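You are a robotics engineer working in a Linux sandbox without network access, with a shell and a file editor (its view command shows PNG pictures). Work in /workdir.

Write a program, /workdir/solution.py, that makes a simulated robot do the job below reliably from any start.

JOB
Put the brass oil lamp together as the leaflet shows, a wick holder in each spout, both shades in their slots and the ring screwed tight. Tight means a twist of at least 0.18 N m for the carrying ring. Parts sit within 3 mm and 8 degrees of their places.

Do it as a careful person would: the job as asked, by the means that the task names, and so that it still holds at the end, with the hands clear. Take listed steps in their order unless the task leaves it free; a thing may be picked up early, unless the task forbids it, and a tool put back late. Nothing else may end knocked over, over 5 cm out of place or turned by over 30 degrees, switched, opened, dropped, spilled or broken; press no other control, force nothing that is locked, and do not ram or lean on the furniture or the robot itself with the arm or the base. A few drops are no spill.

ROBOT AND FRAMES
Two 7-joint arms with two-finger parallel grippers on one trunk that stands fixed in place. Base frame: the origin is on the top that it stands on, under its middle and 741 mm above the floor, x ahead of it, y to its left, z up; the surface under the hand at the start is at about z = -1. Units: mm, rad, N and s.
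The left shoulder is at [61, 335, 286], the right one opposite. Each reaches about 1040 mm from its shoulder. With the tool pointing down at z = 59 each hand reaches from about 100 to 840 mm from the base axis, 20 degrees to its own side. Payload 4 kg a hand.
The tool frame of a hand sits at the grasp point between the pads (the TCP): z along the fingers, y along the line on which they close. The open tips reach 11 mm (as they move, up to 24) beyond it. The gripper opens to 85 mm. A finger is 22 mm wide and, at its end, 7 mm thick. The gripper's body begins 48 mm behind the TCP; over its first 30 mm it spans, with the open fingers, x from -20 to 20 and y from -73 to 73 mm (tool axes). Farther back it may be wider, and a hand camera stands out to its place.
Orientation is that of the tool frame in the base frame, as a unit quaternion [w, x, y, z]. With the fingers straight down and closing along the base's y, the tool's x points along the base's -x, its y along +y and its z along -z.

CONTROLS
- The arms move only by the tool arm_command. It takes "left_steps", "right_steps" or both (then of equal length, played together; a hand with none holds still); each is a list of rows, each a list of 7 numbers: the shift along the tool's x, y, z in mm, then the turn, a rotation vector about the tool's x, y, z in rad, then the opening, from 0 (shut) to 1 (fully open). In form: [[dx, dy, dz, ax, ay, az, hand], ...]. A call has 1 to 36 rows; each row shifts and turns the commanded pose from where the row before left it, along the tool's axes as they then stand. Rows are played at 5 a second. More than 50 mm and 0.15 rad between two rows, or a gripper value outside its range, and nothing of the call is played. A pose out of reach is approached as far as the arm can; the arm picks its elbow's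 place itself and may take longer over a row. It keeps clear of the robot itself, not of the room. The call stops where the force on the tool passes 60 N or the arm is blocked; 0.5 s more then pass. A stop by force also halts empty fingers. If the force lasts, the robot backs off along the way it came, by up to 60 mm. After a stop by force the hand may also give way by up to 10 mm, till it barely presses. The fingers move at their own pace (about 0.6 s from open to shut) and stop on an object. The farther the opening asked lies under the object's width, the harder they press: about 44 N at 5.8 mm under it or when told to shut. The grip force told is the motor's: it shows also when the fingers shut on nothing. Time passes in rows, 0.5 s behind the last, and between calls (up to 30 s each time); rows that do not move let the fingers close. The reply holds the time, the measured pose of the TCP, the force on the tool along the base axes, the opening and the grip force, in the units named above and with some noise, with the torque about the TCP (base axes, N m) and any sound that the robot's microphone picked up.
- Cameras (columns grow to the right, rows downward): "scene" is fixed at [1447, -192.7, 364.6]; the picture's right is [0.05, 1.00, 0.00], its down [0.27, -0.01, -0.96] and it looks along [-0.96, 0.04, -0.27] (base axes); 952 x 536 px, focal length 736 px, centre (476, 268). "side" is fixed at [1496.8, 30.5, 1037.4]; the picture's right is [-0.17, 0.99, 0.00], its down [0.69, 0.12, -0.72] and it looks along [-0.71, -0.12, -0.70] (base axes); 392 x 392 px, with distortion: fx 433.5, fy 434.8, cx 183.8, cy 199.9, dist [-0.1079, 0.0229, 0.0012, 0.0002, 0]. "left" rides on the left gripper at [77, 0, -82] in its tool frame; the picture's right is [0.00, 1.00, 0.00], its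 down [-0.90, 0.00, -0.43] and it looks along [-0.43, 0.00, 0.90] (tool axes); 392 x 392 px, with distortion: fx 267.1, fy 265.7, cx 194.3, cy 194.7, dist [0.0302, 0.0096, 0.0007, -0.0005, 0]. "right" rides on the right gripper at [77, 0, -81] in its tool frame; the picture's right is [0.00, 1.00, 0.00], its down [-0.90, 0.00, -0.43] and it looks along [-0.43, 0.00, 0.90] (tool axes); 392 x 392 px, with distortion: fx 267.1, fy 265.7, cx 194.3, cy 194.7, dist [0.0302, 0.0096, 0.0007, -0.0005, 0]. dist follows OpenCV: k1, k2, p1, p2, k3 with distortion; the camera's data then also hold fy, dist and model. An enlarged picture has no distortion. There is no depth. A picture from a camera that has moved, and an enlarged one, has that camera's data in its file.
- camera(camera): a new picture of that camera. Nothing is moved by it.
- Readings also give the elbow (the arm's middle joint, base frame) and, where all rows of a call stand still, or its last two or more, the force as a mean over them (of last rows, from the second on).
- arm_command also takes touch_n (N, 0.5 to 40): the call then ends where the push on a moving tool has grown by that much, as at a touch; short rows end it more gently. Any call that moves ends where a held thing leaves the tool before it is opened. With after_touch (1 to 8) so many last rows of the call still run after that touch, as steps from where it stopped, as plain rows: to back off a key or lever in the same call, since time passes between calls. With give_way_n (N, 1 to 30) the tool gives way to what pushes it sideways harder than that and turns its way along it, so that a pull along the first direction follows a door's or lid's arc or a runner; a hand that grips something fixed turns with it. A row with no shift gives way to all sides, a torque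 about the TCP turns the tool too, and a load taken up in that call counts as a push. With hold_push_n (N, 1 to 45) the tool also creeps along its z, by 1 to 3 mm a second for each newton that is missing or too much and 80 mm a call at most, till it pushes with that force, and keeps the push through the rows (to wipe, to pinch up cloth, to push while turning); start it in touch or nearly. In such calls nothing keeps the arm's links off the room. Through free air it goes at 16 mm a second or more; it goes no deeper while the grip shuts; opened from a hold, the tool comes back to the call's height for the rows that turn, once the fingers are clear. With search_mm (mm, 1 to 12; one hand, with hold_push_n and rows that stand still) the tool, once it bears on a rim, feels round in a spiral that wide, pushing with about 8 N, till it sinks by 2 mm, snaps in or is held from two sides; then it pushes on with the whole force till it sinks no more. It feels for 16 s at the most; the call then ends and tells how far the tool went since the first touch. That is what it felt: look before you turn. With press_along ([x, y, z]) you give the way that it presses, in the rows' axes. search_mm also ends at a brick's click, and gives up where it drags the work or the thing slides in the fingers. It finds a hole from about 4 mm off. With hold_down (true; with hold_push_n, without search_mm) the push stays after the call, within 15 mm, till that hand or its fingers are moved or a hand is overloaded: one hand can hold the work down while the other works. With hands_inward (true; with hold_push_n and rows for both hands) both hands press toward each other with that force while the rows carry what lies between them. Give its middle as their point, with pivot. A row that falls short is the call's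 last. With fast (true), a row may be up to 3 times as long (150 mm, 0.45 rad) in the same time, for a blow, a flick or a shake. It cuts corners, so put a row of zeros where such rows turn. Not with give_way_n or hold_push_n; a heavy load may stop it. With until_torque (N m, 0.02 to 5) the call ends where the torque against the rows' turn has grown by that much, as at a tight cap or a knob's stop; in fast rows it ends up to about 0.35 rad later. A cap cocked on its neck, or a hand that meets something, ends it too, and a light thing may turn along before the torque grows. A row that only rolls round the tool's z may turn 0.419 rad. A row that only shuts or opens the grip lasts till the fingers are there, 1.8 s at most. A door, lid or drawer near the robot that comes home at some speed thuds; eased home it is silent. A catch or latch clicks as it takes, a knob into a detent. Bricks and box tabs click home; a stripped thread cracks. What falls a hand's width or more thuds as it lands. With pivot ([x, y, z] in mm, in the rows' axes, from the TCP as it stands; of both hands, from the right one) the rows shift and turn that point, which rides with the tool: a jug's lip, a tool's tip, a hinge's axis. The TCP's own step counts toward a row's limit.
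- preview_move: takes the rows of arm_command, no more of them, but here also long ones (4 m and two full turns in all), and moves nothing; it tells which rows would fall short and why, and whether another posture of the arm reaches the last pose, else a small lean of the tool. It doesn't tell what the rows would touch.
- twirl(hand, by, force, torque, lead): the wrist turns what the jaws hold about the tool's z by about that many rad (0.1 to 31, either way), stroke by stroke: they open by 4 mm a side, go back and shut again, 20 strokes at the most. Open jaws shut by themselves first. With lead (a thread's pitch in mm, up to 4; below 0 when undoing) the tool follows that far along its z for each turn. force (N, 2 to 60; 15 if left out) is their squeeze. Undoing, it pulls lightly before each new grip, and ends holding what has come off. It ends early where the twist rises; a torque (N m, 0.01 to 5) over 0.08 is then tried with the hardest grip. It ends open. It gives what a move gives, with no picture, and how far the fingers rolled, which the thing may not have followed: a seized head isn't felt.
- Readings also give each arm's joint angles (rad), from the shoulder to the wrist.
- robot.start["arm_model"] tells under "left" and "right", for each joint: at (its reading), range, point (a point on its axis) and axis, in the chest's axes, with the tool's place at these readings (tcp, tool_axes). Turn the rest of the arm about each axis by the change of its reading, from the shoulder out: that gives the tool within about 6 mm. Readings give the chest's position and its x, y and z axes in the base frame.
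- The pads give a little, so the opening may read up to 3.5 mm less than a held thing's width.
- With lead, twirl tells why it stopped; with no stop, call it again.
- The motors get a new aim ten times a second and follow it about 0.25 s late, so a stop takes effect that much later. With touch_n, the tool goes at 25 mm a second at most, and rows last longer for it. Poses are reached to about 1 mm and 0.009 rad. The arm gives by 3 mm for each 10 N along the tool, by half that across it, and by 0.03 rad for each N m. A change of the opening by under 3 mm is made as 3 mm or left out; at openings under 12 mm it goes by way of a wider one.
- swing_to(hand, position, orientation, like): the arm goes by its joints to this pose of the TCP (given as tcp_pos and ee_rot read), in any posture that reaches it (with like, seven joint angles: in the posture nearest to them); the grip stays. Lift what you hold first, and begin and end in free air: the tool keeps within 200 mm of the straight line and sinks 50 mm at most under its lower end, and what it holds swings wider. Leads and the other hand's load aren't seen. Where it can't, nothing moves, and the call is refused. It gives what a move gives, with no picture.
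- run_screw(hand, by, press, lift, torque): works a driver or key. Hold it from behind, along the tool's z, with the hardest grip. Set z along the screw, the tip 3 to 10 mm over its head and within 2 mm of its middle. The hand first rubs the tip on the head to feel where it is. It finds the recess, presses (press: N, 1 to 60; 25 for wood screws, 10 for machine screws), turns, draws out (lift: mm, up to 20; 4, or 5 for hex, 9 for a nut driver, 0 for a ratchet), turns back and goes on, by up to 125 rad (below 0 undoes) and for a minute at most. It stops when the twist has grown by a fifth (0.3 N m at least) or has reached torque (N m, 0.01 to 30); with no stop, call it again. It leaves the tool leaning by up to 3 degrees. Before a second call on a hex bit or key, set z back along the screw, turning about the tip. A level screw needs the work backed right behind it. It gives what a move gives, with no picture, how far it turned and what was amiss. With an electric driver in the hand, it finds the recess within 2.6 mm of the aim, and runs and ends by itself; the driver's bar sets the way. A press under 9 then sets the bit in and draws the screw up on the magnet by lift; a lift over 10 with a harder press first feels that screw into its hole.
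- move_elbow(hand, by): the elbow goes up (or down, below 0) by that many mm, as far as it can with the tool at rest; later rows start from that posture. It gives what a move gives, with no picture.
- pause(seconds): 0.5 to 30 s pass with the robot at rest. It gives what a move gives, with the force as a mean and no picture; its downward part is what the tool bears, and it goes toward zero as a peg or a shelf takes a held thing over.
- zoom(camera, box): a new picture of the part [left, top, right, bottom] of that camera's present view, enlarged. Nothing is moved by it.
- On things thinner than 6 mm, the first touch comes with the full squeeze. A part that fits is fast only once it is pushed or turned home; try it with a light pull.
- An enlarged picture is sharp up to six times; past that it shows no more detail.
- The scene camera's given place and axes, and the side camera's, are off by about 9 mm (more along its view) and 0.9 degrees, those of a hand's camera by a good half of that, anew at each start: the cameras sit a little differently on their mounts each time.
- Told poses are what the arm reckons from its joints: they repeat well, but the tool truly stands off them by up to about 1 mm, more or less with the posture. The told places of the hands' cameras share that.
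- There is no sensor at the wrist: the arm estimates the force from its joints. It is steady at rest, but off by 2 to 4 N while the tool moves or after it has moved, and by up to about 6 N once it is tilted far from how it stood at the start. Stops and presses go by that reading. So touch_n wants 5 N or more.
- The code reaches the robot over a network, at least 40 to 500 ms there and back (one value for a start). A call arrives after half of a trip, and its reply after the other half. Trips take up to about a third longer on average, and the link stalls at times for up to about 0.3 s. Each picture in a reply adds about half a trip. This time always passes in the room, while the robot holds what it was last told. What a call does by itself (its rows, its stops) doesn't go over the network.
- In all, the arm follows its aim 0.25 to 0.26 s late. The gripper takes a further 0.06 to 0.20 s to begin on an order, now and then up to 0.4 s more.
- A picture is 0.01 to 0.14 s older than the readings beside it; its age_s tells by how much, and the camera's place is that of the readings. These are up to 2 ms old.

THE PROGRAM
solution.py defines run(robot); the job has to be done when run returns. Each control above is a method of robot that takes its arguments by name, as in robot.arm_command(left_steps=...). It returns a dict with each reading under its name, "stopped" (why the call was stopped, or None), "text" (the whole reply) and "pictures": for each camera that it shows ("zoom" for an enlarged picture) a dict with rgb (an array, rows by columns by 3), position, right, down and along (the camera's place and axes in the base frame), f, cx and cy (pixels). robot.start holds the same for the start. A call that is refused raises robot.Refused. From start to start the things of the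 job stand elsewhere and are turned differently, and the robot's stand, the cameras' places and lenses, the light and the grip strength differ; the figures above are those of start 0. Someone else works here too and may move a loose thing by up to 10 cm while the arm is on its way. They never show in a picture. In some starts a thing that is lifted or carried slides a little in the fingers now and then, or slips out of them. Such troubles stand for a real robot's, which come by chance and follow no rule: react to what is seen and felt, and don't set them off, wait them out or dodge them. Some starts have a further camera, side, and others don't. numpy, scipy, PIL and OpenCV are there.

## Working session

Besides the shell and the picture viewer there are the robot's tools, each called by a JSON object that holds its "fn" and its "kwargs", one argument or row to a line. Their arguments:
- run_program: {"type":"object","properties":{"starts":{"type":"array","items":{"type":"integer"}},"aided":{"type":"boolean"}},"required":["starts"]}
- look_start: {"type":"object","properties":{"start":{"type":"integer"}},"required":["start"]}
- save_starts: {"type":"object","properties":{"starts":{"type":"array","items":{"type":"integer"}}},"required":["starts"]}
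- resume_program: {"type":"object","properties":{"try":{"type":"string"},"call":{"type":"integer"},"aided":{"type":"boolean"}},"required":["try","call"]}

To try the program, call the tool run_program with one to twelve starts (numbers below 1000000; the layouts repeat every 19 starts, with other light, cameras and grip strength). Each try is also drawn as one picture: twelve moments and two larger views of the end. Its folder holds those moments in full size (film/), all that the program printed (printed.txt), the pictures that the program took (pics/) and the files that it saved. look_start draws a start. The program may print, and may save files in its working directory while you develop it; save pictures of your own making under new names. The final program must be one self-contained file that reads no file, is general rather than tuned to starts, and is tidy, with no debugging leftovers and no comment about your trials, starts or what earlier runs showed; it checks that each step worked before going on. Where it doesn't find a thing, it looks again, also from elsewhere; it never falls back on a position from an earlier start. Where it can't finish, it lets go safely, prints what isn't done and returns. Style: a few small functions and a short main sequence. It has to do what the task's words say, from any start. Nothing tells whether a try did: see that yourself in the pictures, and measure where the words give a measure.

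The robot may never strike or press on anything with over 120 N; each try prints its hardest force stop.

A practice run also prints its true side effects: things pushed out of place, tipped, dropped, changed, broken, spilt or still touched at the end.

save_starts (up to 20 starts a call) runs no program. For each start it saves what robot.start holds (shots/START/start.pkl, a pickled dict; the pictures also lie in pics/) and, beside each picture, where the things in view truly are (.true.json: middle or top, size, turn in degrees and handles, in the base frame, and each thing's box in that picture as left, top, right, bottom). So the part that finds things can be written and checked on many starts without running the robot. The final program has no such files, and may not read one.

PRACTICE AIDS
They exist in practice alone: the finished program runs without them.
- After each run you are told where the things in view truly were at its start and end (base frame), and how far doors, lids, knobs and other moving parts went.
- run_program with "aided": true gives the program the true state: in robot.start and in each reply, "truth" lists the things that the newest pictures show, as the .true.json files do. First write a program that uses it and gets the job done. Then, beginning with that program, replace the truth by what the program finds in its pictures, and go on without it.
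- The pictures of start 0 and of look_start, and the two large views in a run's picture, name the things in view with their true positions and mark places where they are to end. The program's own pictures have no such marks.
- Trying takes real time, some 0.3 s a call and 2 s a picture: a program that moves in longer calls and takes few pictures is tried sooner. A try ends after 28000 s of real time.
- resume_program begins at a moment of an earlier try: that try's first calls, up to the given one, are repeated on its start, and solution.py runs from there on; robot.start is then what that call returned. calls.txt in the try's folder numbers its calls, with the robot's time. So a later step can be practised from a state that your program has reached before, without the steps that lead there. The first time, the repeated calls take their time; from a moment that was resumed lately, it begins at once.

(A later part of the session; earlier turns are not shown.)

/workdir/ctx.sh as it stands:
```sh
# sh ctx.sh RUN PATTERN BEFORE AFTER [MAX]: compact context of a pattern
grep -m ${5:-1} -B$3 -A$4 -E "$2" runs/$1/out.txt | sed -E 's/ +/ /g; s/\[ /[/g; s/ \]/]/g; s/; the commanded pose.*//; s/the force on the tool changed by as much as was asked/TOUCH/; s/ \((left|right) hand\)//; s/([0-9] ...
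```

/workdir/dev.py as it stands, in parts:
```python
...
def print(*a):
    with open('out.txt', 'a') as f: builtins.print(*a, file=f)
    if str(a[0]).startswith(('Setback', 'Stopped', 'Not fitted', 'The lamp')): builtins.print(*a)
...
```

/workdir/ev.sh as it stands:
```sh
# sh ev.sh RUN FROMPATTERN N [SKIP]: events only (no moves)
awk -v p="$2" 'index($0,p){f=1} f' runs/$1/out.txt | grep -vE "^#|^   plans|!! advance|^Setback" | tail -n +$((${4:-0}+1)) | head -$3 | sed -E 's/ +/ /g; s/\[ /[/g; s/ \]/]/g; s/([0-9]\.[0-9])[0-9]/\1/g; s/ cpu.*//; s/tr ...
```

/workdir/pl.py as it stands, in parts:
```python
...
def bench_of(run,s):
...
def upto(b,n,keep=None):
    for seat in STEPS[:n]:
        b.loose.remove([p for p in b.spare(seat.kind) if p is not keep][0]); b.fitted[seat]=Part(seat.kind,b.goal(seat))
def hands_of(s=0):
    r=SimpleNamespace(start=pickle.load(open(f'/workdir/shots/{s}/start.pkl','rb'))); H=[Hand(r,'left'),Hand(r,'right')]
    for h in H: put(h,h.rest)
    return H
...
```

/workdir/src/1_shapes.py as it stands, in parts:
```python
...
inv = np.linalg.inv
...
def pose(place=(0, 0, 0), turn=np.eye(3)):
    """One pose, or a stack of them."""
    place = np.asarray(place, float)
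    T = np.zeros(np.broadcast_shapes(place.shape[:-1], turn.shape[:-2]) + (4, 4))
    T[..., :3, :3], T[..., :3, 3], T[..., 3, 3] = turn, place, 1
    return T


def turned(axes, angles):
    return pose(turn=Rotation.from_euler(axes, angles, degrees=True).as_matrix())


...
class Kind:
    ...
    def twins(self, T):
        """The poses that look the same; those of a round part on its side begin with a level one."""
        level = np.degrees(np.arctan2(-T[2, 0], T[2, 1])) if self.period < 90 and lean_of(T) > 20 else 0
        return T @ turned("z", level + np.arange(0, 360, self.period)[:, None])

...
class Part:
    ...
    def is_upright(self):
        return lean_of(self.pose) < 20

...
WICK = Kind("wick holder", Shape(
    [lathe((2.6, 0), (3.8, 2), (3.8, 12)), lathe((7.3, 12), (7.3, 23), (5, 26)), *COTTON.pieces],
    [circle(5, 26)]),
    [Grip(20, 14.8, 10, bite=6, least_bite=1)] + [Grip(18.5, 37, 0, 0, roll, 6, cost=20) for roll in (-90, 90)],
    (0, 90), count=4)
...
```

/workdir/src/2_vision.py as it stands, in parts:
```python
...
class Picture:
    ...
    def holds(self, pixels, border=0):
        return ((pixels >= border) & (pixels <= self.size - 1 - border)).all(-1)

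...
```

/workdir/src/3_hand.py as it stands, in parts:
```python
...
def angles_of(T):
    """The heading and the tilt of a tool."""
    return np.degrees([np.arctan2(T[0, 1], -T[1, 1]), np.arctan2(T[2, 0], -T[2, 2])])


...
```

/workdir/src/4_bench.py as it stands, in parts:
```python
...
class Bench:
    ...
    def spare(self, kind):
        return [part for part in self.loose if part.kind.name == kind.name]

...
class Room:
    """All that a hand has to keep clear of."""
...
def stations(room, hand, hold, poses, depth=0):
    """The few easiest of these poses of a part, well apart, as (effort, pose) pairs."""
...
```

{"fn": "run_program", "kwargs": {
  "starts": [82,101,27,28,29,30,32,36,38,39,40,41]
}}

```text
start 82: the program ran to its end; ended at 1208 s after 863 calls; force stops 0; side effects: none; picture: runs/019_start82/film.png
truly, at the start (base frame, mm): lamp foot middle [364.0, -155.0, 101.0], turned -36.0 degrees; vase turning middle [577.0, -18.0, 17.0], turned -81.0 degrees; ball turning middle [6.0, 123.0, 6.0], turned -93.0 degrees; oil font middle [670.0, -306.0, 14.0], turned 38.0 degrees; wick holder middle [91.0, -48.0, 3.0], turned 164.0 degrees; wick holder middle [290.0, -24.0, 14.0], turned 58.0 degrees; wick holder middle [454.0, -65.0, 14.0], turned 57.0 degrees; wick holder middle [326.0, 166.0, 14.0], turned -43.0 degrees; font cover middle [502.0, -242.0, 3.0], turned 10.0 degrees; shade arm middle [697.0, -123.0, 2.0], turned -20.0 degrees; lamp shade middle [263.0, 64.0, 35.0], turned 144.0 degrees; lamp shade middle [205.0, 106.0, 35.0], turned 144.0 degrees; spool turning middle [389.0, 6.0, 16.0], turned 145.0 degrees; wooden collar middle [35.0, 182.0, 2.0], turned 38.0 degrees; carrying ring middle [260.0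, 198.0, 4.0], turned 164.0 degrees; oil lamp leaflet middle [458.0, -507.0, 128.0], turned 149.0 degrees
truly, at the end (base frame, mm): lamp foot middle [365.0, -157.0, 101.0], turned -36.0 degrees; vase turning middle [365.0, -158.0, 39.0], turned -117.0 degrees; ball turning middle [366.0, -158.0, 70.0], turned -24.0 degrees; oil font middle [365.0, -157.0, 98.0], turned -36.0 degrees; wick holder middle [303.0, -166.0, 116.0], turned 13.0 degrees; wick holder middle [426.0, -149.0, 116.0], turned 53.0 degrees; wick holder middle [375.0, -219.0, 116.0], turned 51.0 degrees; wick holder middle [356.0, -96.0, 116.0], turned -64.0 degrees; font cover middle [365.0, -156.0, 123.0], turned 19.0 degrees; shade arm middle [365.0, -157.0, 136.0], turned -36.0 degrees; lamp shade middle [424.0, -199.0, 165.0], turned 145.0 degrees; lamp shade middle [307.0, -116.0, 165.0], turned 144.0 degrees; spool turning middle [365.0, -157.0, 162.0], turned 140.0 degrees; wooden collar middle [365.0, -157.0, 187.0], turned 17.0 degrees; carrying ring middle [365.0, -157.0, 221.0], turned 98.0 degrees; oil lamp leaflet middle [458.0, -507.0, 128.0], turned 149.0 degrees
Setback: the vase is no longer there.
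The lamp is put together.

start 101: the program ran to its end; ended at 1386 s after 1832 calls; force stops 0; side effects: none; picture: runs/019_start101/film.png
truly, at the start (base frame, mm): lamp foot middle [364.0, -155.0, 96.0], turned -36.0 degrees; vase turning middle [577.0, -18.0, 12.0], turned -81.0 degrees; ball turning middle [6.0, 123.0, 1.0], turned -93.0 degrees; oil font middle [670.0, -306.0, 9.0], turned 38.0 degrees; wick holder middle [91.0, -48.0, -2.0], turned 164.0 degrees; wick holder middle [290.0, -24.0, 10.0], turned 58.0 degrees; wick holder middle [454.0, -65.0, 10.0], turned 57.0 degrees; wick holder middle [326.0, 166.0, 10.0], turned -43.0 degrees; font cover middle [502.0, -242.0, -2.0], turned 10.0 degrees; shade arm middle [697.0, -123.0, -3.0], turned -20.0 degrees; lamp shade middle [263.0, 64.0, 31.0], turned 144.0 degrees; lamp shade middle [205.0, 106.0, 31.0], turned 144.0 degrees; spool turning middle [389.0, 6.0, 11.0], turned 145.0 degrees; wooden collar middle [35.0, 182.0, -3.0], turned 38.0 degrees; carrying ring middle [260.0, 198.0, -1.0], turned 164.0 degrees; oil lamp leaflet middle [458.0, -507.0, 124.0], turned 149.0 degrees
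truly, at the end (base frame, mm): lamp foot middle [364.0, -156.0, 96.0], turned -36.0 degrees; vase turning middle [364.0, -157.0, 34.0], turned -92.0 degrees; ball turning middle [365.0, -156.0, 65.0], turned -111.0 degrees; oil font middle [364.0, -157.0, 93.0], turned -36.0 degrees; wick holder middle [91.0, -48.0, -2.0], turned 164.0 degrees; wick holder middle [425.0, -148.0, 112.0], turned 52.0 degrees; wick holder middle [374.0, -217.0, 112.0], turned 80.0 degrees; wick holder middle [355.0, -96.0, 112.0], turned -64.0 degrees; font cover middle [502.0, -242.0, -2.0], turned 10.0 degrees; shade arm middle [697.0, -123.0, -3.0], turned -20.0 degrees; lamp shade middle [263.0, 64.0, 31.0], turned 144.0 degrees; lamp shade middle [205.0, 106.0, 31.0], turned 144.0 degrees; spool turning middle [389.0, 6.0, 11.0], turned 145.0 degrees; wooden collar middle [35.0, 182.0, -3.0], turned 38.0 degrees; carrying ring middle [260.0, 198.0, -1.0], turned 164.0 degrees; oil lamp leaflet middle [458.0, -507.0, 124.0], turned 149.0 degrees
Setback: the left hand did not get through.
Setback: the ball is not in the hand.
Setback: the wick holder cannot be taken where it is.
Setback: the wick holder cannot be taken where it is.
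Setback: the wick holder cannot be taken where it is.
Setback: the wick holder cannot be taken where it is.
Setback: the wick holder cannot be taken where it is.
Setback: the wick holder cannot be taken where it is.
Setback: the wick holder cannot be taken where it is.
Setback: the wick holder cannot be taken where it is.
Setback: the wick holder cannot be taken where it is.
Setback: the wick holder cannot be taken where it is.
Setback: the wick holder cannot be taken where it is.
Not fitted: wick holder, font cover, shade arm, spool, collar, carrying ring, shade, shade.

start 27: the program ran to its end; ended at 1131 s after 764 calls; force stops 0; side effects: none; picture: runs/019_start27/film.png
truly, at the start (base frame, mm): lamp foot middle [401.0, -91.0, 100.0], turned 32.0 degrees; vase turning middle [277.0, 9.0, 16.0], turned -128.0 degrees; ball turning middle [235.0, 245.0, 5.0], turned 150.0 degrees; oil font middle [548.0, -226.0, 13.0], turned 167.0 degrees; wick holder middle [448.0, 116.0, 14.0], turned -101.0 degrees; wick holder middle [73.0, 67.0, 14.0], turned -162.0 degrees; wick holder middle [414.0, 174.0, 14.0], turned -1.0 degrees; wick holder middle [292.0, -180.0, 14.0], turned 12.0 degrees; font cover middle [532.0, 13.0, 2.0], turned -14.0 degrees; shade arm middle [681.0, -395.0, 1.0], turned -29.0 degrees; lamp shade middle [229.0, 94.0, 35.0], turned 116.0 degrees; lamp shade middle [197.0, 159.0, 35.0], turned 116.0 degrees; spool turning middle [420.0, 68.0, 15.0], turned -171.0 degrees; wooden collar middle [370.0, 150.0, 1.0], turned -60.0 degrees; carrying ring middle [295.0, 193.0, 3.0], turned -29.0 degrees; oil lamp leaflet middle [348.0, -477.0, 128.0], turned 142.0 degrees
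truly, at the end (base frame, mm): lamp foot middle [402.0, -91.0, 100.0], turned 32.0 degrees; vase turning middle [402.0, -92.0, 38.0], turned -149.0 degrees; ball turning middle [402.0, -91.0, 69.0], turned 136.0 degrees; oil font middle [402.0, -91.0, 97.0], turned -147.0 degrees; wick holder middle [463.0, -105.0, 116.0], turned -70.0 degrees; wick holder middle [389.0, -152.0, 116.0], turned 111.0 degrees; wick holder middle [341.0, -78.0, 116.0], turned -13.0 degrees; wick holder middle [416.0, -30.0, 116.0], turned 1.0 degrees; font cover middle [402.0, -91.0, 122.0], turned -12.0 degrees; shade arm middle [402.0, -91.0, 135.0], turned 32.0 degrees; lamp shade middle [341.0, -129.0, 165.0], turned 33.0 degrees; lamp shade middle [462.0, -53.0, 165.0], turned 33.0 degrees; spool turning middle [402.0, -90.0, 161.0], turned -153.0 degrees; wooden collar middle [402.0, -91.0, 187.0], turned -75.0 degrees; carrying ring middle [402.0, -91.0, 220.0], turned -30.0 degrees; oil lamp leaflet middle [348.0, -477.0, 128.0], turned 142.0 degrees
Setback: the font is not as it was.
The lamp is put together.

start 28: the program ran to its end; ended at 1063 s after 784 calls; force stops 0; side effects: none; picture: runs/019_start28/film.png
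truly, at the start (base frame, mm): lamp foot middle [239.0, -187.0, 105.0], turned 139.0 degrees; vase turning middle [445.0, -166.0, 21.0], turned -39.0 degrees; ball turning middle [516.0, -239.0, 10.0], turned 24.0 degrees; oil font middle [578.0, -393.0, 18.0], turned 73.0 degrees; wick holder middle [356.0, 83.0, 18.0], turned 107.0 degrees; wick holder middle [273.0, -32.0, 18.0], turned -74.0 degrees; wick holder middle [257.0, 129.0, 18.0], turned 9.0 degrees; wick holder middle [319.0, 57.0, 18.0], turned -72.0 degrees; font cover middle [592.0, -220.0, 7.0], turned 82.0 degrees; shade arm middle [706.0, -316.0, 6.0], turned 155.0 degrees; lamp shade middle [238.0, 39.0, 39.0], turned 132.0 degrees; lamp shade middle [190.0, 92.0, 39.0], turned 132.0 degrees; spool turning middle [378.0, 46.0, 20.0], turned -148.0 degrees; wooden collar middle [470.0, -72.0, 6.0], turned -27.0 degrees; carrying ring middle [181.0, 213.0, 8.0], turned -146.0 degrees; oil lamp leaflet middle [418.0, -603.0, 132.0], turned 131.0 degrees
truly, at the end (base frame, mm): lamp foot middle [239.0, -187.0, 105.0], turned 139.0 degrees; vase turning middle [238.0, -188.0, 43.0], turned -86.0 degrees; ball turning middle [239.0, -188.0, 74.0], turned -26.0 degrees; oil font middle [238.0, -187.0, 102.0], turned -42.0 degrees; wick holder middle [177.0, -191.0, 120.0], turned 125.0 degrees; wick holder middle [300.0, -184.0, 120.0], turned -70.0 degrees; wick holder middle [241.0, -249.0, 120.0], turned 27.0 degrees; wick holder middle [235.0, -126.0, 120.0], turned -129.0 degrees; font cover middle [239.0, -187.0, 127.0], turned 85.0 degrees; shade arm middle [239.0, -187.0, 140.0], turned 134.0 degrees; lamp shade middle [188.0, -136.0, 169.0], turned 135.0 degrees; lamp shade middle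 [289.0, -239.0, 169.0], turned 134.0 degrees; spool turning middle [238.0, -188.0, 166.0], turned -164.0 degrees; wooden collar middle [238.0, -187.0, 191.0], turned -41.0 degrees; carrying ring middle [239.0, -187.0, 225.0], turned 85.0 degrees; oil lamp leaflet middle [418.0, -603.0, 132.0], turned 131.0 degrees
Setback: the vase is no longer there.
The lamp is put together.

start 29: the program ran to its end; ended at 1387 s after 909 calls; force stops 0; side effects: none; picture: runs/019_start29/film.png
truly, at the start (base frame, mm): lamp foot middle [405.0, -79.0, 102.0], turned 84.0 degrees; vase turning middle [543.0, -289.0, 18.0], turned 145.0 degrees; ball turning middle [295.0, 26.0, 7.0], turned 114.0 degrees; oil font middle [671.0, -150.0, 15.0], turned 18.0 degrees; wick holder middle [508.0, -219.0, 16.0], turned -2.0 degrees; wick holder middle [352.0, 55.0, 16.0], turned 177.0 degrees; wick holder middle [286.0, -149.0, 16.0], turned -12.0 degrees; wick holder middle [235.0, 200.0, 16.0], turned 43.0 degrees; font cover middle [580.0, -11.0, 4.0], turned 60.0 degrees; shade arm middle [797.0, -222.0, 3.0], turned -103.0 degrees; lamp shade middle [202.0, 67.0, 37.0], turned 125.0 degrees; lamp shade middle [161.0, 126.0, 37.0], turned 125.0 degrees; spool turning middle [394.0, 128.0, 17.0], turned -91.0 degrees; wooden collar middle [250.0, -20.0, 3.0], turned 104.0 degrees; carrying ring middle [64.0, 215.0, 5.0], turned -57.0 degrees; oil lamp leaflet middle [398.0, -426.0, 130.0], turned 155.0 degrees
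truly, at the end (base frame, mm): lamp foot middle [405.0, -80.0, 102.0], turned 84.0 degrees; vase turning middle [405.0, -81.0, 40.0], turned 119.0 degrees; ball turning middle [406.0, -80.0, 71.0], turned 66.0 degrees; oil font middle [405.0, -80.0, 99.0], turned 86.0 degrees; wick holder middle [365.0, -33.0, 118.0], turned 8.0 degrees; wick holder middle [359.0, -120.0, 118.0], turned -173.0 degrees; wick holder middle [452.0, -39.0, 118.0], turned -47.0 degrees; wick holder middle [446.0, -127.0, 118.0], turned 38.0 degrees; font cover middle [404.0, -80.0, 124.0], turned 70.0 degrees; shade arm middle [405.0, -80.0, 137.0], turned -91.0 degrees; lamp shade middle [202.0, 67.0, 37.0], turned 125.0 degrees; lamp shade middle [161.0, 126.0, 37.0], turned 125.0 degrees; spool turning middle [406.0, -80.0, 163.0], turned -92.0 degrees; wooden collar middle [404.0, -80.0, 189.0], turned 101.0 degrees; carrying ring middle [64.0, 215.0, 5.0], turned -57.0 degrees; oil lamp leaflet middle [398.0, -425.0, 130.0], turned 156.0 degrees
Setback: the left hand did not get through.
Setback: the right hand did not get through.
Setback: the right hand did not get through.
Setback: the right hand did not get through.
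Setback: the right hand did not get through.
Setback: the right hand did not get through.
Setback: the right hand did not get through.
Setback: the right hand did not get through.
Setback: the right hand did not get through.
Setback: the right hand did not get through.
Setback: the right hand did not get through.
Setback: the right hand did not get through.
Not fitted: carrying ring, shade, shade.

start 30: the program ran to its end; ended at 1234 s after 759 calls; force stops 0; side effects: none; picture: runs/019_start30/film.png
truly, at the start (base frame, mm): lamp foot middle [360.0, -185.0, 95.0], turned -44.0 degrees; vase turning middle [521.0, -54.0, 11.0], turned -6.0 degrees; ball turning middle [307.0, 127.0, 0.0], turned -48.0 degrees; oil font middle [568.0, -262.0, 8.0], turned 118.0 degrees; wick holder middle [152.0, 226.0, 9.0], turned 129.0 degrees; wick holder middle [409.0, -41.0, 9.0], turned 172.0 degrees; wick holder middle [232.0, 194.0, 9.0], turned 138.0 degrees; wick holder middle [365.0, 164.0, 9.0], turned 34.0 degrees; font cover middle [622.0, -156.0, -3.0], turned -131.0 degrees; shade arm middle [745.0, -184.0, -4.0], turned 139.0 degrees; lamp shade middle [229.0, 90.0, 30.0], turned 151.0 degrees; lamp shade middle [166.0, 125.0, 30.0], turned 151.0 degrees; spool turning middle [301.0, -39.0, 10.0], turned -33.0 degrees; wooden collar middle [172.0, -174.0, -4.0], turned 138.0 degrees; carrying ring middle [388.0, 97.0, -2.0], turned 2.0 degrees; oil lamp leaflet middle [523.0, -511.0, 123.0], turned 140.0 degrees
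truly, at the end (base frame, mm): lamp foot middle [360.0, -184.0, 95.0], turned -44.0 degrees; vase turning middle [360.0, -184.0, 33.0], turned -23.0 degrees; ball turning middle [359.0, -184.0, 64.0], turned 140.0 degrees; oil font middle [359.0, -184.0, 92.0], turned 136.0 degrees; wick holder middle [422.0, -183.0, 110.0], turned 114.0 degrees; wick holder middle [298.0, -184.0, 110.0], turned 172.0 degrees; wick holder middle [360.0, -247.0, 110.0], turned 140.0 degrees; wick holder middle [359.0, -122.0, 110.0], turned 35.0 degrees; font cover middle [359.0, -184.0, 117.0], turned -130.0 degrees; shade arm middle [360.0, -184.0, 130.0], turned 138.0 degrees; lamp shade middle [414.0, -231.0, 159.0], turned 139.0 degrees; lamp shade middle [306.0, -137.0, 159.0], turned 139.0 degrees; spool turning middle [359.0, -185.0, 156.0], turned -44.0 degrees; wooden collar middle [360.0, -184.0, 182.0], turned 141.0 degrees; carrying ring middle [360.0, -184.0, 215.0], turned -102.0 degrees; oil lamp leaflet middle [523.0, -511.0, 123.0], turned 140.0 degrees
Setback: the font is not in the hand.
The lamp is put together.

start 32: the simulator could not run this start; take another

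start 36: the program ran to its end; ended at 1054 s after 764 calls; force stops 0; side effects: none; picture: runs/019_start36/film.png
truly, at the start (base frame, mm): lamp foot middle [270.0, -77.0, 103.0], turned 159.0 degrees; vase turning middle [361.0, -193.0, 19.0], turned -48.0 degrees; ball turning middle [423.0, -156.0, 8.0], turned 62.0 degrees; oil font middle [643.0, -335.0, 16.0], turned 124.0 degrees; wick holder middle [39.0, 229.0, 17.0], turned 168.0 degrees; wick holder middle [413.0, -51.0, 17.0], turned -90.0 degrees; wick holder middle [153.0, 221.0, 17.0], turned 96.0 degrees; wick holder middle [336.0, 182.0, 17.0], turned 4.0 degrees; font cover middle [491.0, -242.0, 5.0], turned 45.0 degrees; shade arm middle [642.0, -120.0, 4.0], turned -6.0 degrees; lamp shade middle [191.0, 111.0, 38.0], turned 136.0 degrees; lamp shade middle [139.0, 161.0, 38.0], turned 136.0 degrees; spool turning middle [485.0, -37.0, 18.0], turned -138.0 degrees; wooden collar middle [152.0, 318.0, 4.0], turned -70.0 degrees; carrying ring middle [291.0, 213.0, 6.0], turned 146.0 degrees; oil lamp leaflet middle [424.0, -469.0, 131.0], turned 146.0 degrees
truly, at the end (base frame, mm): lamp foot middle [270.0, -77.0, 103.0], turned 159.0 degrees; vase turning middle [270.0, -76.0, 41.0], turned -40.0 degrees; ball turning middle [269.0, -78.0, 72.0], turned 74.0 degrees; oil font middle [270.0, -77.0, 100.0], turned 158.0 degrees; wick holder middle [327.0, -52.0, 119.0], turned 161.0 degrees; wick holder middle [212.0, -100.0, 119.0], turned -81.0 degrees; wick holder middle [294.0, -134.0, 119.0], turned 119.0 degrees; wick holder middle [245.0, -19.0, 119.0], turned 10.0 degrees; font cover middle [270.0, -76.0, 125.0], turned 54.0 degrees; shade arm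 middle [269.0, -77.0, 138.0], turned -23.0 degrees; lamp shade middle [204.0, -48.0, 168.0], turned 157.0 degrees; lamp shade middle [335.0, -105.0, 168.0], turned 157.0 degrees; spool turning middle [270.0, -76.0, 164.0], turned -131.0 degrees; wooden collar middle [270.0, -77.0, 190.0], turned -78.0 degrees; carrying ring middle [270.0, -77.0, 223.0], turned 108.0 degrees; oil lamp leaflet middle [424.0, -469.0, 131.0], turned 146.0 degrees
The lamp is put together.

start 38: the program ran to its end; ended at 1233 s after 766 calls; force stops 0; side effects: none; picture: runs/019_start38/film.png
truly, at the start (base frame, mm): lamp foot middle [407.0, -155.0, 104.0], turned 144.0 degrees; vase turning middle [583.0, -25.0, 20.0], turned 152.0 degrees; ball turning middle [317.0, -40.0, 9.0], turned -113.0 degrees; oil font middle [690.0, -364.0, 17.0], turned -143.0 degrees; wick holder middle [161.0, -184.0, 18.0], turned -129.0 degrees; wick holder middle [537.0, -231.0, 18.0], turned -129.0 degrees; wick holder middle [459.0, 63.0, 18.0], turned -48.0 degrees; wick holder middle [330.0, -213.0, 18.0], turned 72.0 degrees; font cover middle [440.0, 6.0, 6.0], turned -46.0 degrees; shade arm middle [816.0, -222.0, 5.0], turned -7.0 degrees; lamp shade middle [279.0, 65.0, 39.0], turned 164.0 degrees; lamp shade middle [210.0, 85.0, 39.0], turned 164.0 degrees; spool turning middle [300.0, 143.0, 19.0], turned -132.0 degrees; wooden collar middle [82.0, -39.0, 5.0], turned 155.0 degrees; carrying ring middle [388.0, 69.0, 7.0], turned -34.0 degrees; oil lamp leaflet middle [563.0, -509.0, 132.0], turned 147.0 degrees
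truly, at the end (base frame, mm): lamp foot middle [407.0, -155.0, 104.0], turned 144.0 degrees; vase turning middle [407.0, -156.0, 42.0], turned 141.0 degrees; ball turning middle [407.0, -156.0, 73.0], turned -104.0 degrees; oil font middle [407.0, -155.0, 101.0], turned 145.0 degrees; wick holder middle [397.0, -93.0, 120.0], turned -133.0 degrees; wick holder middle [345.0, -166.0, 120.0], turned -121.0 degrees; wick holder middle [417.0, -216.0, 120.0], turned -37.0 degrees; wick holder middle [468.0, -144.0, 120.0], turned 21.0 degrees; font cover middle [408.0, -156.0, 126.0], turned -68.0 degrees; shade arm middle [408.0, -155.0, 139.0], turned -36.0 degrees; lamp shade middle [349.0, -112.0, 169.0], turned 144.0 degrees; lamp shade middle [466.0, -197.0, 169.0], turned 144.0 degrees; spool turning middle [408.0, -155.0, 165.0], turned -138.0 degrees; wooden collar middle [408.0, -154.0, 191.0], turned -134.0 degrees; carrying ring middle [407.0, -155.0, 224.0], turned -91.0 degrees; oil lamp leaflet middle [563.0, -509.0, 132.0], turned 147.0 degrees
Setback: the right hand did not get through.
The lamp is put together.

start 39: the program ran to its end; ended at 1122 s after 841 calls; force stops 0; side effects: none; picture: runs/019_start39/film.png
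truly, at the start (base frame, mm): lamp foot middle [171.0, -132.0, 101.0], turned 90.0 degrees; vase turning middle [-2.0, -217.0, 17.0], turned -51.0 degrees; ball turning middle [198.0, 316.0, 6.0], turned 62.0 degrees; oil font middle [177.0, -419.0, 14.0], turned -84.0 degrees; wick holder middle [78.0, -53.0, 14.0], turned -162.0 degrees; wick holder middle [191.0, 261.0, 14.0], turned -110.0 degrees; wick holder middle [165.0, -2.0, 14.0], turned -158.0 degrees; wick holder middle [7.0, -88.0, 14.0], turned -37.0 degrees; font cover middle [286.0, -476.0, 3.0], turned 133.0 degrees; shade arm middle [315.0, -223.0, 2.0], turned -93.0 degrees; lamp shade middle [172.0, 85.0, 35.0], turned 107.0 degrees; lamp shade middle [152.0, 154.0, 35.0], turned 107.0 degrees; spool turning middle [244.0, 238.0, 16.0], turned 154.0 degrees; wooden collar middle [279.0, -53.0, 2.0], turned 21.0 degrees; carrying ring middle [305.0, 317.0, 4.0], turned -137.0 degrees
truly, at the end (base frame, mm): lamp foot middle [171.0, -132.0, 101.0], turned 90.0 degrees; vase turning middle [171.0, -132.0, 39.0], turned -55.0 degrees; ball turning middle [170.0, -132.0, 70.0], turned 69.0 degrees; oil font middle [170.0, -132.0, 98.0], turned -90.0 degrees; wick holder middle [214.0, -89.0, 116.0], turned -147.0 degrees; wick holder middle [127.0, -176.0, 116.0], turned -36.0 degrees; wick holder middle [215.0, -176.0, 116.0], turned 173.0 degrees; wick holder middle [127.0, -89.0, 116.0], turned 8.0 degrees; font cover middle [171.0, -132.0, 122.0], turned 148.0 degrees; shade arm middle [171.0, -132.0, 135.0], turned -91.0 degrees; lamp shade middle [169.0, -204.0, 165.0], turned 89.0 degrees; lamp shade middle [172.0, -61.0, 165.0], turned 89.0 degrees; spool turning middle [171.0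, -131.0, 161.0], turned 108.0 degrees; wooden collar middle [170.0, -131.0, 187.0], turned 27.0 degrees; carrying ring middle [171.0, -132.0, 221.0], turned -147.0 degrees
Setback: the ball is not in the hand.
The lamp is put together.

start 40: the program ran to its end; ended at 1427 s after 858 calls; force stops 0; side effects: none; picture: runs/019_start40/film.png
truly, at the start (base frame, mm): lamp foot middle [434.0, -124.0, 98.0], turned -150.0 degrees; vase turning middle [804.0, -241.0, 14.0], turned -95.0 degrees; ball turning middle [282.0, 196.0, 3.0], turned 18.0 degrees; oil font middle [637.0, -129.0, 11.0], turned -38.0 degrees; wick holder middle [557.0, 26.0, 11.0], turned 52.0 degrees; wick holder middle [271.0, 269.0, 11.0], turned 36.0 degrees; wick holder middle [352.0, 4.0, 11.0], turned -91.0 degrees; wick holder middle [259.0, -124.0, 11.0], turned -14.0 degrees; font cover middle [410.0, 120.0, 0.0], turned 151.0 degrees; shade arm middle [706.0, -35.0, -1.0], turned 158.0 degrees; lamp shade middle [301.0, 89.0, 32.0], turned 147.0 degrees; lamp shade middle [241.0, 129.0, 32.0], turned 147.0 degrees; spool turning middle [253.0, -186.0, 13.0], turned 145.0 degrees; wooden collar middle [184.0, 299.0, -1.0], turned 160.0 degrees; carrying ring middle [498.0, 82.0, 1.0], turned 176.0 degrees; oil lamp leaflet middle [644.0, -453.0, 125.0], turned 141.0 degrees
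truly, at the end (base frame, mm): lamp foot middle [434.0, -123.0, 98.0], turned -150.0 degrees; vase turning middle [435.0, -124.0, 36.0], turned -107.0 degrees; ball turning middle [434.0, -124.0, 67.0], turned 73.0 degrees; oil font middle [435.0, -124.0, 95.0], turned 30.0 degrees; wick holder middle [374.0, -108.0, 113.0], turned 51.0 degrees; wick holder middle [452.0, -64.0, 113.0], turned 35.0 degrees; wick holder middle [418.0, -184.0, 113.0], turned -77.0 degrees; wick holder middle [495.0, -141.0, 113.0], turned 0.0 degrees; font cover middle [434.0, -123.0, 120.0], turned 165.0 degrees; shade arm middle [435.0, -123.0, 133.0], turned -152.0 degrees; lamp shade middle [499.0, -90.0, 162.0], turned 28.0 degrees; lamp shade middle [371.0, -157.0, 162.0], turned -152.0 degrees; spool turning middle [434.0, -124.0, 159.0], turned 143.0 degrees; wooden collar middle [435.0, -124.0, 185.0], turned 144.0 degrees; carrying ring middle [434.0, -123.0, 218.0], turned -31.0 degrees; oil lamp leaflet middle [644.0, -453.0, 125.0], turned 141.0 degrees
Setback: the right hand did not get through.
The lamp is put together.

start 41: the program ran to its end; ended at 1194 s after 773 calls; force stops 0; side effects: none; picture: runs/019_start41/film.png
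truly, at the start (base frame, mm): lamp foot middle [544.0, -43.0, 98.0], turned 71.0 degrees; vase turning middle [419.0, -270.0, 14.0], turned -141.0 degrees; ball turning middle [497.0, -217.0, 3.0], turned -152.0 degrees; oil font middle [664.0, -387.0, 11.0], turned -113.0 degrees; wick holder middle [263.0, -41.0, 12.0], turned 31.0 degrees; wick holder middle [152.0, 162.0, 12.0], turned 36.0 degrees; wick holder middle [310.0, 241.0, 12.0], turned 160.0 degrees; wick holder middle [248.0, -111.0, 12.0], turned 125.0 degrees; font cover middle [784.0, -130.0, 0.0], turned 174.0 degrees; shade arm middle [696.0, -262.0, -1.0], turned 127.0 degrees; lamp shade middle [340.0, 40.0, 33.0], turned 175.0 degrees; lamp shade middle [269.0, 46.0, 33.0], turned 175.0 degrees; spool turning middle [367.0, -88.0, 13.0], turned 163.0 degrees; wooden collar middle [376.0, 104.0, -1.0], turned -136.0 degrees; carrying ring middle [192.0, 248.0, 1.0], turned -83.0 degrees; oil lamp leaflet middle [447.0, -476.0, 126.0], turned 142.0 degrees
truly, at the end (base frame, mm): lamp foot middle [543.0, -43.0, 98.0], turned 71.0 degrees; vase turning middle [543.0, -44.0, 36.0], turned -140.0 degrees; ball turning middle [544.0, -43.0, 67.0], turned -171.0 degrees; oil font middle [543.0, -43.0, 95.0], turned -108.0 degrees; wick holder middle [488.0, -71.0, 113.0], turned 14.0 degrees; wick holder middle [515.0, 13.0, 113.0], turned 17.0 degrees; wick holder middle [599.0, -14.0, 113.0], turned 173.0 degrees; wick holder middle [570.0, -98.0, 113.0], turned 107.0 degrees; font cover middle [543.0, -43.0, 120.0], turned 171.0 degrees; shade arm middle [543.0, -43.0, 133.0], turned -107.0 degrees; lamp shade middle [523.0, -112.0, 162.0], turned -107.0 degrees; lamp shade middle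 [564.0, 26.0, 162.0], turned -106.0 degrees; spool turning middle [543.0, -43.0, 159.0], turned 147.0 degrees; wooden collar middle [544.0, -43.0, 185.0], turned -139.0 degrees; carrying ring middle [543.0, -43.0, 218.0], turned -155.0 degrees; oil lamp leaflet middle [447.0, -476.0, 126.0], turned 142.0 degrees
The lamp is put together.
```

```bash
cd /workdir; grep leant runs/019*/out.txt | cut -c1-200| head; W=170 sh ev.sh 019_start29 "== carrying" 16; sh ctx.sh 019_start29 "right hand did not get through" 7 3;  sh ctx.sh 019_start29 "left hand did not get through" 5 1
```

```text
runs/019_start29/out.txt:#389 t512.5 take r [ 797.3 -228.3   24. ] [ 77.45 -25.41 179.92] w 27.6 F [-2.0, 2.0, 2.8] Mz -0.07 q [-0.1  1.4 -0.5  0.5  0.1  1.2  1.4] the right upper arm leant on somethi
runs/019_start29/out.txt:#390 t513.6 stay r [ 797.7 -229.1   26. ] [ 77.3  -25.34 179.86] w 16.1 F [-0.5, 1.7, 3.4] Mz -0.12 q [-0.1  1.4 -0.5  0.5  0.1  1.2  1.4] the right upper arm leant on somethi
runs/019_start29/out.txt:#391 t515.6 take r [ 791.  -253.2   91.4] [  77.37  -24.69 -179.64] w 16.1 F [-2.0, 1.6, -0.3] Mz -0.14 q [-0.2  1.3 -0.5  0.5  0.1  1.3  1.4] the right upper arm leant on som
== carrying ring [86.2 229.5 9.0] [-57.4 -0.1 100.7]
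 !! set_out the right hand did not get through
== carrying ring [86.2 229.5 9.0] [-57.4 -0.1 100.7]
 !! set_out the right hand did not get through
== carrying ring [86.2 229.5 9.0] [-57.4 -0.1 100.7]
 !! set_out the right hand did not get through
 table -3.9 foot [404.5 -80.2 -3.9] [85.9 0. 0.] puzzles [[81.0, 219.0, 11.0], [58.0, 208.0, 11.0], [508.0, -219.0, 11.0], [535.0, -301.0, 11.0], [302.0, -894.0, 11.0], [
== carrying ring [86.2 229.5 9.0] [-57.4 -0.1 100.7]
 !! set_out the right hand did not get through
== carrying ring [86.2 229.5 9.0] [-57.4 -0.1 100.7]
 !! set_out the right hand did not get through
== carrying ring [86.2 229.5 9.0] [-57.4 -0.1 100.7]
 !! set_out the right hand did not get through
 table -3.9 foot [404.5 -80.2 -3.9] [85.9 0. 0.] puzzles [[81.0, 219.0, 11.0], [58.0, 208.0, 11.0], [508.0, -219.0, 11.0], [535.0, -301.0, 11.0], [302.0, -894.0, 11.0], [
== carrying ring [86.2 229.5 9.0] [-57.4 -0.1 100.7]
 !! set_out the right hand did not get through
#518 preview 14 left hand would fall short: row 11, 12, 13, 14 (row 11: the arm would meet the robot's body; short by 122.0 mm and 0.22 rad; another posture of the arm reaches the last pose)
 plans 232
#522 t700.1 follow r [313.1 -408.7 341.9] [-17.6 -3.2 -179.8] w 52.3 F [-0.4, 0.3, 1.8]
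#524 t701.7 follow r [244.5 -254.1 325.7] [-5.0 -6.4 179.9] w 52.3 F [-0.3, 0.0, 1.8]
#526 t703.5 follow r [177.8 -103.6 228.2] [7.3 -9.5 179.6] w 52.3 F [-0.4, 0.5, 1.6]
#528 t705.1 follow r [111. 50.4 172.] [20.2 -12.5 -179.6] w 52.3 F [0.2, 0.3, 1.8]
#529 preview 2 right hand would fall short: row 2 (row 2: the arm would meet the robot's body; short by 21.0 mm and 0.05 rad; another posture of the arm reaches the last pose)
 !! set_out the right hand did not get through
 !! advance the right hand did not get through
Setback: the right hand did not get through.
#532 t709.3 follow r [109.9 50.8 359.4] [19.9 -12.5 -179.7] w 52.3 F [0.0, 0.6, 0.8]
 plans 39
#111 t164.4 follow l [381.9 -26.2 225.9] [-70.2 -54.4 179.9] w 45.6 F [0.3, -1.1, -0.1]
#113 t169.3 follow l [349. -24.6 263.9] [-41.8 -54.8 -179.6] w 45.6 F [1.0, 0.2, -0.4]
#115 t170.9 follow l [317.7 -21.5 174.5] [-12.7 -54.7 179.8] w 45.6 F [0.6, -1.4, 1.0]
#116 preview 2 left hand would fall short: row 2 (row 2: the arm would meet the robot's body; short by 26.0 mm and 0.24 rad; another posture of the arm reaches the last pose)
 !! set_out the left hand did not get through
 !! advance the left hand did not get through
```

```bash
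cd /workdir; grep -m1 leant runs/019_start29/out.txt | cut -c120-500; sh ctx.sh 019_start29 "leant" 12 3; grep -n "^38[0-9]\|^39[01]" runs/019_start29/calls.txt | cut -c1-200 | head -14; cat pl.py; cat /tmp/p7.py | head -20
```

```text
0.5  0.1  1.2  1.4] the right upper arm leant on something, up to 8 N
 sits font cover True [-0.8 0.3 1.8] [1.3 -1.3 0.3] pic 66 q [0.9 0.9 1. 1. 1. 1. 1.]
== shade arm [799.2 -224.2 -3.9] [77.3 -0. -0.] cpu 79 call 370
 plans 0
 plans 11
#373 t493.9 follow l [372.6 -67.5 358.8] [-19.8 -30.6 179.9] w 61.9 F [-0.4, 0.4, -0.4]
#374 t498.7 swing l [380.3 560.7 379.7] [29.9 0.0 -179.6] w 61.9 F [-0.1, 1.1, -2.2]
#378 t502.0 follow r [503.8 -469.3 335.1] [2.2 -7.3 -179.9] w 27.6 F [-1.1, 2.2, 0.7]
#380 t504.1 follow r [627.9 -376.9 326.2] [34.3 -14.9 -179.8] w 27.6 F [-1.5, 1.6, 1.6]
#382 t506.1 follow r [711.1 -315.7 170.8] [55.9 -20.0 179.9] w 27.6 F [-1.4, 0.7, 2.0]
#384 t508.0 follow r [792.1 -254.7 92.2] [77.3 -24.9 179.8] w 27.6 F [-1.9, 2.6, 3.2]
 plan shade arm aside 29 right take [77.3 25.] leave [60. 25.] w 16 [-6.3 -0. 27.1]
#387 t509.7 take r [794.2 -241.6 66.] [77.3 -24.9 179.7] w 27.6 F [-2.3, 2.3, 4.1]
#389 t512.5 take r [797.3 -228.3 24.] [77.4 -25.4 179.9] w 27.6 F [-2.0, 2.0, 2.8] the right upper arm leant on something, up to 8 N
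#390 t513.6 stay r [797.7 -229.1 26.] [77.3 -25.3 179.8] w 16.1 F [-0.5, 1.7, 3.4] the right upper arm leant on something, up to 19 N
#391 t515.6 take r [791. -253.2 91.4] [77.3 -24.6 -179.6] w 16.1 F [-2.0, 1.6, -0.3] the right upper arm leant on something, up to 8 N
 took [798.2 -223.2 -3.6] [77.3 -0. -0.] pic 67 q [0.9]
380:380 504.1 s arm_command
381:381 504.3 s preview_move
382:382 506.1 s arm_command
383:383 506.3 s preview_move
384:384 508.0 s arm_command
385:385 508.1 s zoom
386:386 508.5 s preview_move
387:387 509.7 s arm_command
388:388 509.9 s preview_move
389:389 512.5 s arm_command
390:390 513.6 s arm_command
391:391 515.6 s arm_command
"""offline bench from a run's overview pictures and the truth"""
from sv import *
def bench_of(run,s):
    b=Bench(); tr=truth(s%19); b.table=[t for t in tr if 'foot' in t['name']][0]['centre'][2]-105
    fn=f'/tmp/chart_{s%19}.pkl'
    if os.path.exists(fn): b.free,b.wood=pickle.load(open(fn,'rb'))
    else:
        for p in pics(f'{run}_start{s}'):
            if p.c['tag']=='take': break
            if p.c['tag']=='look_around' and p.f<300: p.screens.append((TRUNK,pose())); b.chart(Scene(p,b.table))
        pickle.dump((b.free,b.wood),open(fn,'wb'))
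    for t in tr:
        k=kind_of(t)
        if k:
            p=Part(k,pose(t['centre'])@turned('z',t['yaw'])@turned('x',min(k.leans,key=lambda l:abs(l-t['tilt'])))@pose(-k.shape.bounds[0,4:6].mean()*UP)).set_on(b.table)
            if k is FOOT: b.foot=p
            else: b.loose.append(p)
    return b
def upto(b,n,keep=None):
    for seat in STEPS[:n]:
        b.loose.remove([p for p in b.spare(seat.kind) if p is not keep][0]); b.fitted[seat]=Part(seat.kind,b.goal(seat))
def hands_of(s=0):
    r=SimpleNamespace(start=pickle.load(open(f'/workdir/shots/{s}/start.pkl','rb'))); H=[Hand(r,'left'),Hand(r,'right')]
    for h in H: put(h,h.rest)
    return H
def put(h,T): h.reply={h.side+'_tcp_pos':T[:3,3],h.side+'_ee_rot':np.roll(Rotation.from_matrix(T[:3,:3]).as_quat(),1)}
import sys; sys.path.insert(0,'/workdir')
from pl import *
R={s:'013' for s in (1,5,6,7,13,2,3,8,9,10,11)}; R.update({s:'015' for s in (4,12,14,15,16,17,18)}); R[0]='012'
if __name__=='__main__':
  for s in range(int(sys.argv[1]),19,2):
    b=bench_of(R[s],s); H=hands_of(s); upto(b,12); room=Room(b); out=[]
    for seat in STEPS[12:]:
        o=''
        for tilt in (-70,-60,-50,-40,40,50,60,70,80):
            h=Hold(SHADE,pose(48*UP)@attitude(90,tilt)@pose((0,0,-20)),45.5); best=np.inf
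            for hand in H:
                for T in SHADE.twins(b.goal(seat)):
                    t=T@h.tool; hover=approach(t)[0]
                    if min(room.clearance(hand,x,58) for x in (t,hover))>1.5: best=min(best,max(hand.strain(x) for x in (t,hover)))
            o+='.' if best==np.inf else str(min(int(best),9))
        out.append(o[:4]+'|'+o[4:])
    print(s,*out,end=';  ')
```

```bash
cd /workdir; for r in 82 101; do grep -vE "^#" runs/019_start$r/out.txt | awk '/examined wick/{f=1} f' | head -12 | sed -E 's/ +/ /g; s/([0-9]\.[0-9])[0-9]/\1/g' | cut -c1-160; echo; done; awk '/examined wick/{f=1} f' runs/019_start101/out.txt | awk '/cannot be taken/{exit} 1' | tail -75 | grep -E "preview|plans" | sed -E 's/would fall short: row [0-9, ]+//; s/the arm would meet the robot.s//; s/another posture.*/AP/' | cut -c1-90 | awk 'NR%2==0' | head -36
```

```text
 examined wick holder [ 89.2 -50.6 2.4] [ 84.7 -66.4 2.7] [163.8 0.0 90.6] pic 55
 plans 440
 plan wick holder fit 5 left take [-105. 10.] leave [-111.8 10. ] w 14.8 [-5.1 -0. 38.3 ]
 took [290.3 -24.1 -4.8 ] [-105. -0. -0.] pic 56 q [0.4 0.9]
 in hand moved [ 0.3 -0.5 -0.3] [-0.1 0.2 -0.0] pic 57 q [0.8 0.8 0.8 0.8 0.9 0.8 0.8]
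 seat [ 425.8 -149.6 97.1] [143.2 0. 0. ] moved [ 0.1 -0.5] 0.1 pic 58 q [0.8 0.8 0.8 0.8 0.8]
 home True [-0.0 -0.6 1.0]
 sits wick holder True [0.4 0.2 0.3] [ 3.0 -0.8 -0.1] pic 59 q [0.9 0.9 0.9 0.9 0.9 0.9 0.4]
== wick holder [452.4 -64.9 -4.8] [-0. 0. -0.] cpu 68 call 245
 plans 410
 plan wick holder fit 6 left take [-45. 10.] leave [-51.7 10. ] w 14.8 [-5.1 -0. 38.3 ]
 took [453.3 -65.4 -4.8] [-45. -0. -0.] pic 60 q [0.9]

 examined wick holder [ 90.8 -47.7 -2.7] [ 86.6 -64.6 -1.7] [-16.1 -2.5 -92.5] pic 71
 plans 450
 plan wick holder fit 5 left take [-105. 10.] leave [-111.1 10. ] w 14.8 [-5.1 -0. 38.3 ]
 took [289.8 -23.0 -10.0] [-105. -0. -0.] pic 72 q [0.3 0.9]
 in hand moved [-0.7 -0.5 -0.8] [0.0 0.0 0.0] pic 73 q [0.8 0.8 0.8 0.8 0.8 0.8 0.8]
 seat [ 425.4 -147.2 91.9] [143.3 0. 0. ] moved [ 0.4 -0.6] 0.5 pic 74 q [0.8 0.8 0.8 0.8 0.8]
 home True [-0.3 -0.0 1.0]
 sits wick holder True [ 0.7 -0.1 0.9] [-2.8 -0.8 -0.0] pic 75 q [0.9 0.9 0.9 0.9 0.9 0.5 0.4]
== wick holder [452.5 -61.4 -10.0] [ 0. -0. -0.] cpu 108 call 314
 plans 405
 plan wick holder fit 7 left take [-75. 10.] leave [-51.6 10. ] w 14.8 [-5.1 -0. 38.3 ]
 took [453.7 -64.0 -10.0] [-75. -0. -0.] pic 76 q [0.9]

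#439 preview 14 left hand (row 13:  body; short by 20.0 mm and 0.0 rad; no clear posture r
#441 preview 14 left hand (row 13:  body; short by 20.0 mm and 0.0 rad; no clear posture r
#443 preview 14 left hand (row 13:  body; short by 21.0 mm and 0.0 rad; no clear posture r
#445 preview 14 left hand (row 13:  body; short by 20.0 mm and 0.0 rad; no clear posture r
#447 preview 14 left hand (row 13:  body; short by 20.0 mm and 0.0 rad; no clear posture r
#449 preview 14 left hand (row 13:  body; short by 21.0 mm and 0.0 rad; no clear posture r
   plans 0
#450 preview 14 left hand (row 13:  body; short by 20.0 mm and 0.0 rad; no clear posture r
#452 preview 14 left hand (row 13:  body; short by 20.0 mm and 0.0 rad; no clear posture r
#454 preview 14 left hand (row 8:  body; short by 7.0 mm and 0.035 rad; no clear posture r
#456 preview 14 left hand (row 13:  body; short by 20.0 mm and 0.0 rad; no clear posture r
#458 preview 14 left hand (row 13:  body; short by 20.0 mm and 0.0 rad; no clear posture r
#460 preview 14 left hand (row 8:  body; short by 7.0 mm and 0.035 rad; no clear posture r
#462 preview 14 left hand (row 13:  body; short by 20.0 mm and 0.0 rad; no clear posture r
#464 preview 14 left hand (row 13:  body; short by 20.0 mm and 0.0 rad; no clear posture r
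#466 preview 14 left hand (row 8:  body; short by 7.0 mm and 0.035 rad; no clear posture r
#468 preview 14 left hand (row 13:  body; short by 20.0 mm and 0.0 rad; no clear posture r
#470 preview 14 left hand (row 13:  body; short by 20.0 mm and 0.0 rad; no clear posture r
#472 preview 14 left hand (row 8:  body; short by 7.0 mm and 0.035 rad; no clear posture r
#474 preview 14 left hand (row 13:  body; short by 20.0 mm and 0.0 rad; no clear posture r
#476 preview 14 left hand (row 13:  body; short by 20.0 mm and 0.0 rad; no clear posture r
#478 preview 14 left hand (row 8:  body; short by 7.0 mm and 0.035 rad; no clear posture r
#480 preview 14 left hand (row 13:  body; short by 20.0 mm and 0.0 rad; no clear posture r
#482 preview 14 left hand (row 13:  body; short by 20.0 mm and 0.0 rad; no clear posture r
#484 preview 14 left hand (row 8:  body; short by 7.0 mm and 0.035 rad; no clear posture r
#486 preview 14 left hand (row 13:  body; short by 20.0 mm and 0.0 rad; no clear posture r
#488 preview 14 left hand (row 13:  body; short by 20.0 mm and 0.0 rad; no clear posture r
#490 preview 14 left hand (row 8:  body; short by 7.0 mm and 0.035 rad; no clear posture r
#492 preview 14 left hand (row 13:  body; short by 20.0 mm and 0.0 rad; no clear posture r
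#494 preview 14 left hand (row 13:  body; short by 20.0 mm and 0.0 rad; no clear posture r
#496 preview 14 left hand (row 8:  body; short by 7.0 mm and 0.035 rad; no clear posture r
#498 preview 14 left hand (row 13:  body; short by 20.0 mm and 0.0 rad; no clear posture r
#500 preview 14 left hand (row 13:  body; short by 20.0 mm and 0.0 rad; no clear posture r
#502 preview 14 left hand (row 8:  body; short by 7.0 mm and 0.035 rad; no clear posture r
#504 preview 14 left hand (row 13:  body; short by 20.0 mm and 0.0 rad; no clear posture r
#506 preview 14 left hand (row 13:  body; short by 20.0 mm and 0.0 rad; no clear posture r
```

```bash
cd /workdir; grep -vE "^#" runs/019_start82/out.txt | awk '/== wick/{n++} n>=4' | awk '/== font cover/{exit} 1' | sed -E 's/ +/ /g; s/([0-9]\.[0-9])[0-9]/\1/g' | cut -c1-160;  grep -vE "^#" runs/019_start101/out.txt | awk '/== wick/{n++} n>=4' | head -22 | sed -E 's/ +/ /g; s/([0-9]\.[0-9])[0-9]/\1/g' | cut -c1-160 | tr '\n' ';'
```

```text
== wick holder [ 84.7 -66.4 2.7] [163.8 0.0 90.6] cpu 79 call 310
 plans 0
 plans 0
 plans 106
 plan wick holder aside 18 left take [73.8 19.3] leave [60. 20.] w 14.8 [-22.6 0. 12.7]
 took [ 84.4 -65.3 2.6] [-106.1 89.5 179.9] pic 68 q [0.8]
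 in hand moved [ 0.2 0.0 -0.4] [ 0.1 0.2 -0.2] pic 69 q [0.8 0.8 0.8 0.8 0.8 0.8 0.8]
== wick holder [490.4 -6.5 2.4] [60. 90. 0.] cpu 171 call 345
 located 3 0.7 [489.9 -7.5 3.3] [ 25.1 88.3 -34.2 ]
 examined wick holder [500. 10. 2.4] [489.9 -7.5 2.1] [ 25.1 88.3 -34.2 ] pic 72
 plans 61
 plan wick holder fit 11 left take [ 59.3 -43.6] leave [-21.4 45. ] w 14.8 [-6.6 -0. 35.2]
 took [489.9 -7.5 2.6] [57.9 89.8 -1.7] pic 73 q [0. 0. 0.6 0.6 0.7 0.4 0.1 0.5 0.4 0.5 0.3 0.5 0.8 0.9]
 in hand moved [ 0.6 0.5 -1.3] [ 0.0 -0.4 0.0] pic 74 q [0.9 0.9 0.9 0.9 0.9 0.9 0.9]
 seat [ 303.5 -166.4 97.1] [143.3 0. 0. ] moved [-0.4 -0.3] 0.2 pic 75 q [0.8 0.8 0.8 0.8 0.8]
 home True [-0.3 -0.2 1.7]
 sits wick holder True [-1.1 -0.3 0.4] [ 3.1 0.8 -0.1] pic 76 q [0.9 0.9 0.9 0.9 0.9 0.6 0.5]
== wick holder [ 86.6 -64.6 -1.7] [-16.1 -2.5 -92.5] cpu 120 call 385; plans 0; plans 0; plans 91; plans 0; plans 0; plans 91; !! advance the wick holder cannot be taken where it is;Setback: the wick holder cannot be taken where it is.;== wick holder [ 86.6 -64.6 -1.7] [-16.1 -2.5 -92.5] cpu 310 call 509; plans 0; plans 0; plans 91; plans 0; plans 0; plans 91; !! advance the wick holder cannot be taken where it is;Setback: the wick holder cannot be taken where it is.;== wick holder [ 86.6 -64.6 -1.7] [-16.1 -2.5 -92.5] cpu 500 call 629; plans 0; plans 0; plans 91;
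```

```bash
cd /workdir; cat > /tmp/p9.py <<'E'
import sys; sys.path.insert(0,'/workdir')
from pl import *
b=bench_of('013',6); H=hands_of(6)
w=[p for p in b.spare(WICK) if not p.is_upright()][0]; upto(b,6,w)
w.pose=pose((86.6,-64.6,-1.7+10+b.table))@turned('ZYX',[-16.1,-2.5,-92.5]); print(b.table,w.middle)
room=Room(b,w)
for h in holds(room,w):
    out=[]
    for hand in H:
        st=stations(room,hand,h,WICK.twins(w.pose))
        out+=[(hand.side[0],round(e),angles_of(T@h.tool).round().tolist()) for e,T in st]
    print(h.width,inv(h.tool)[:3,3].round(),round(h.cost),out)
E
python /tmp/p9.py | cut -c1-200 | awk 'NR%3==0' | head -40
```

```text
14.8 [21.  0.  7.] 15 []
14.8 [22.  0.  8.] 14 []
14.8 [22.  0. 13.] 12 [('l', 5, [-106.0, -18.0])]
14.8 [18. -0. 32.] 8 []
14.8 [ 7. -0. 35.] 6 []
14.8 [ 5. -0. 36.] 5 []
14.8 [-3. -0. 38.] 3 []
14.8 [-7. -0. 35.] 5 []
14.8 [-22.  -0.  29.] 6 []
14.8 [-23.   0.  11.] 11 [('l', 5, [74.0, 23.0])]
14.8 [-22.   0.   8.] 12 []
14.8 [-21.   0.   7.] 14 []
```

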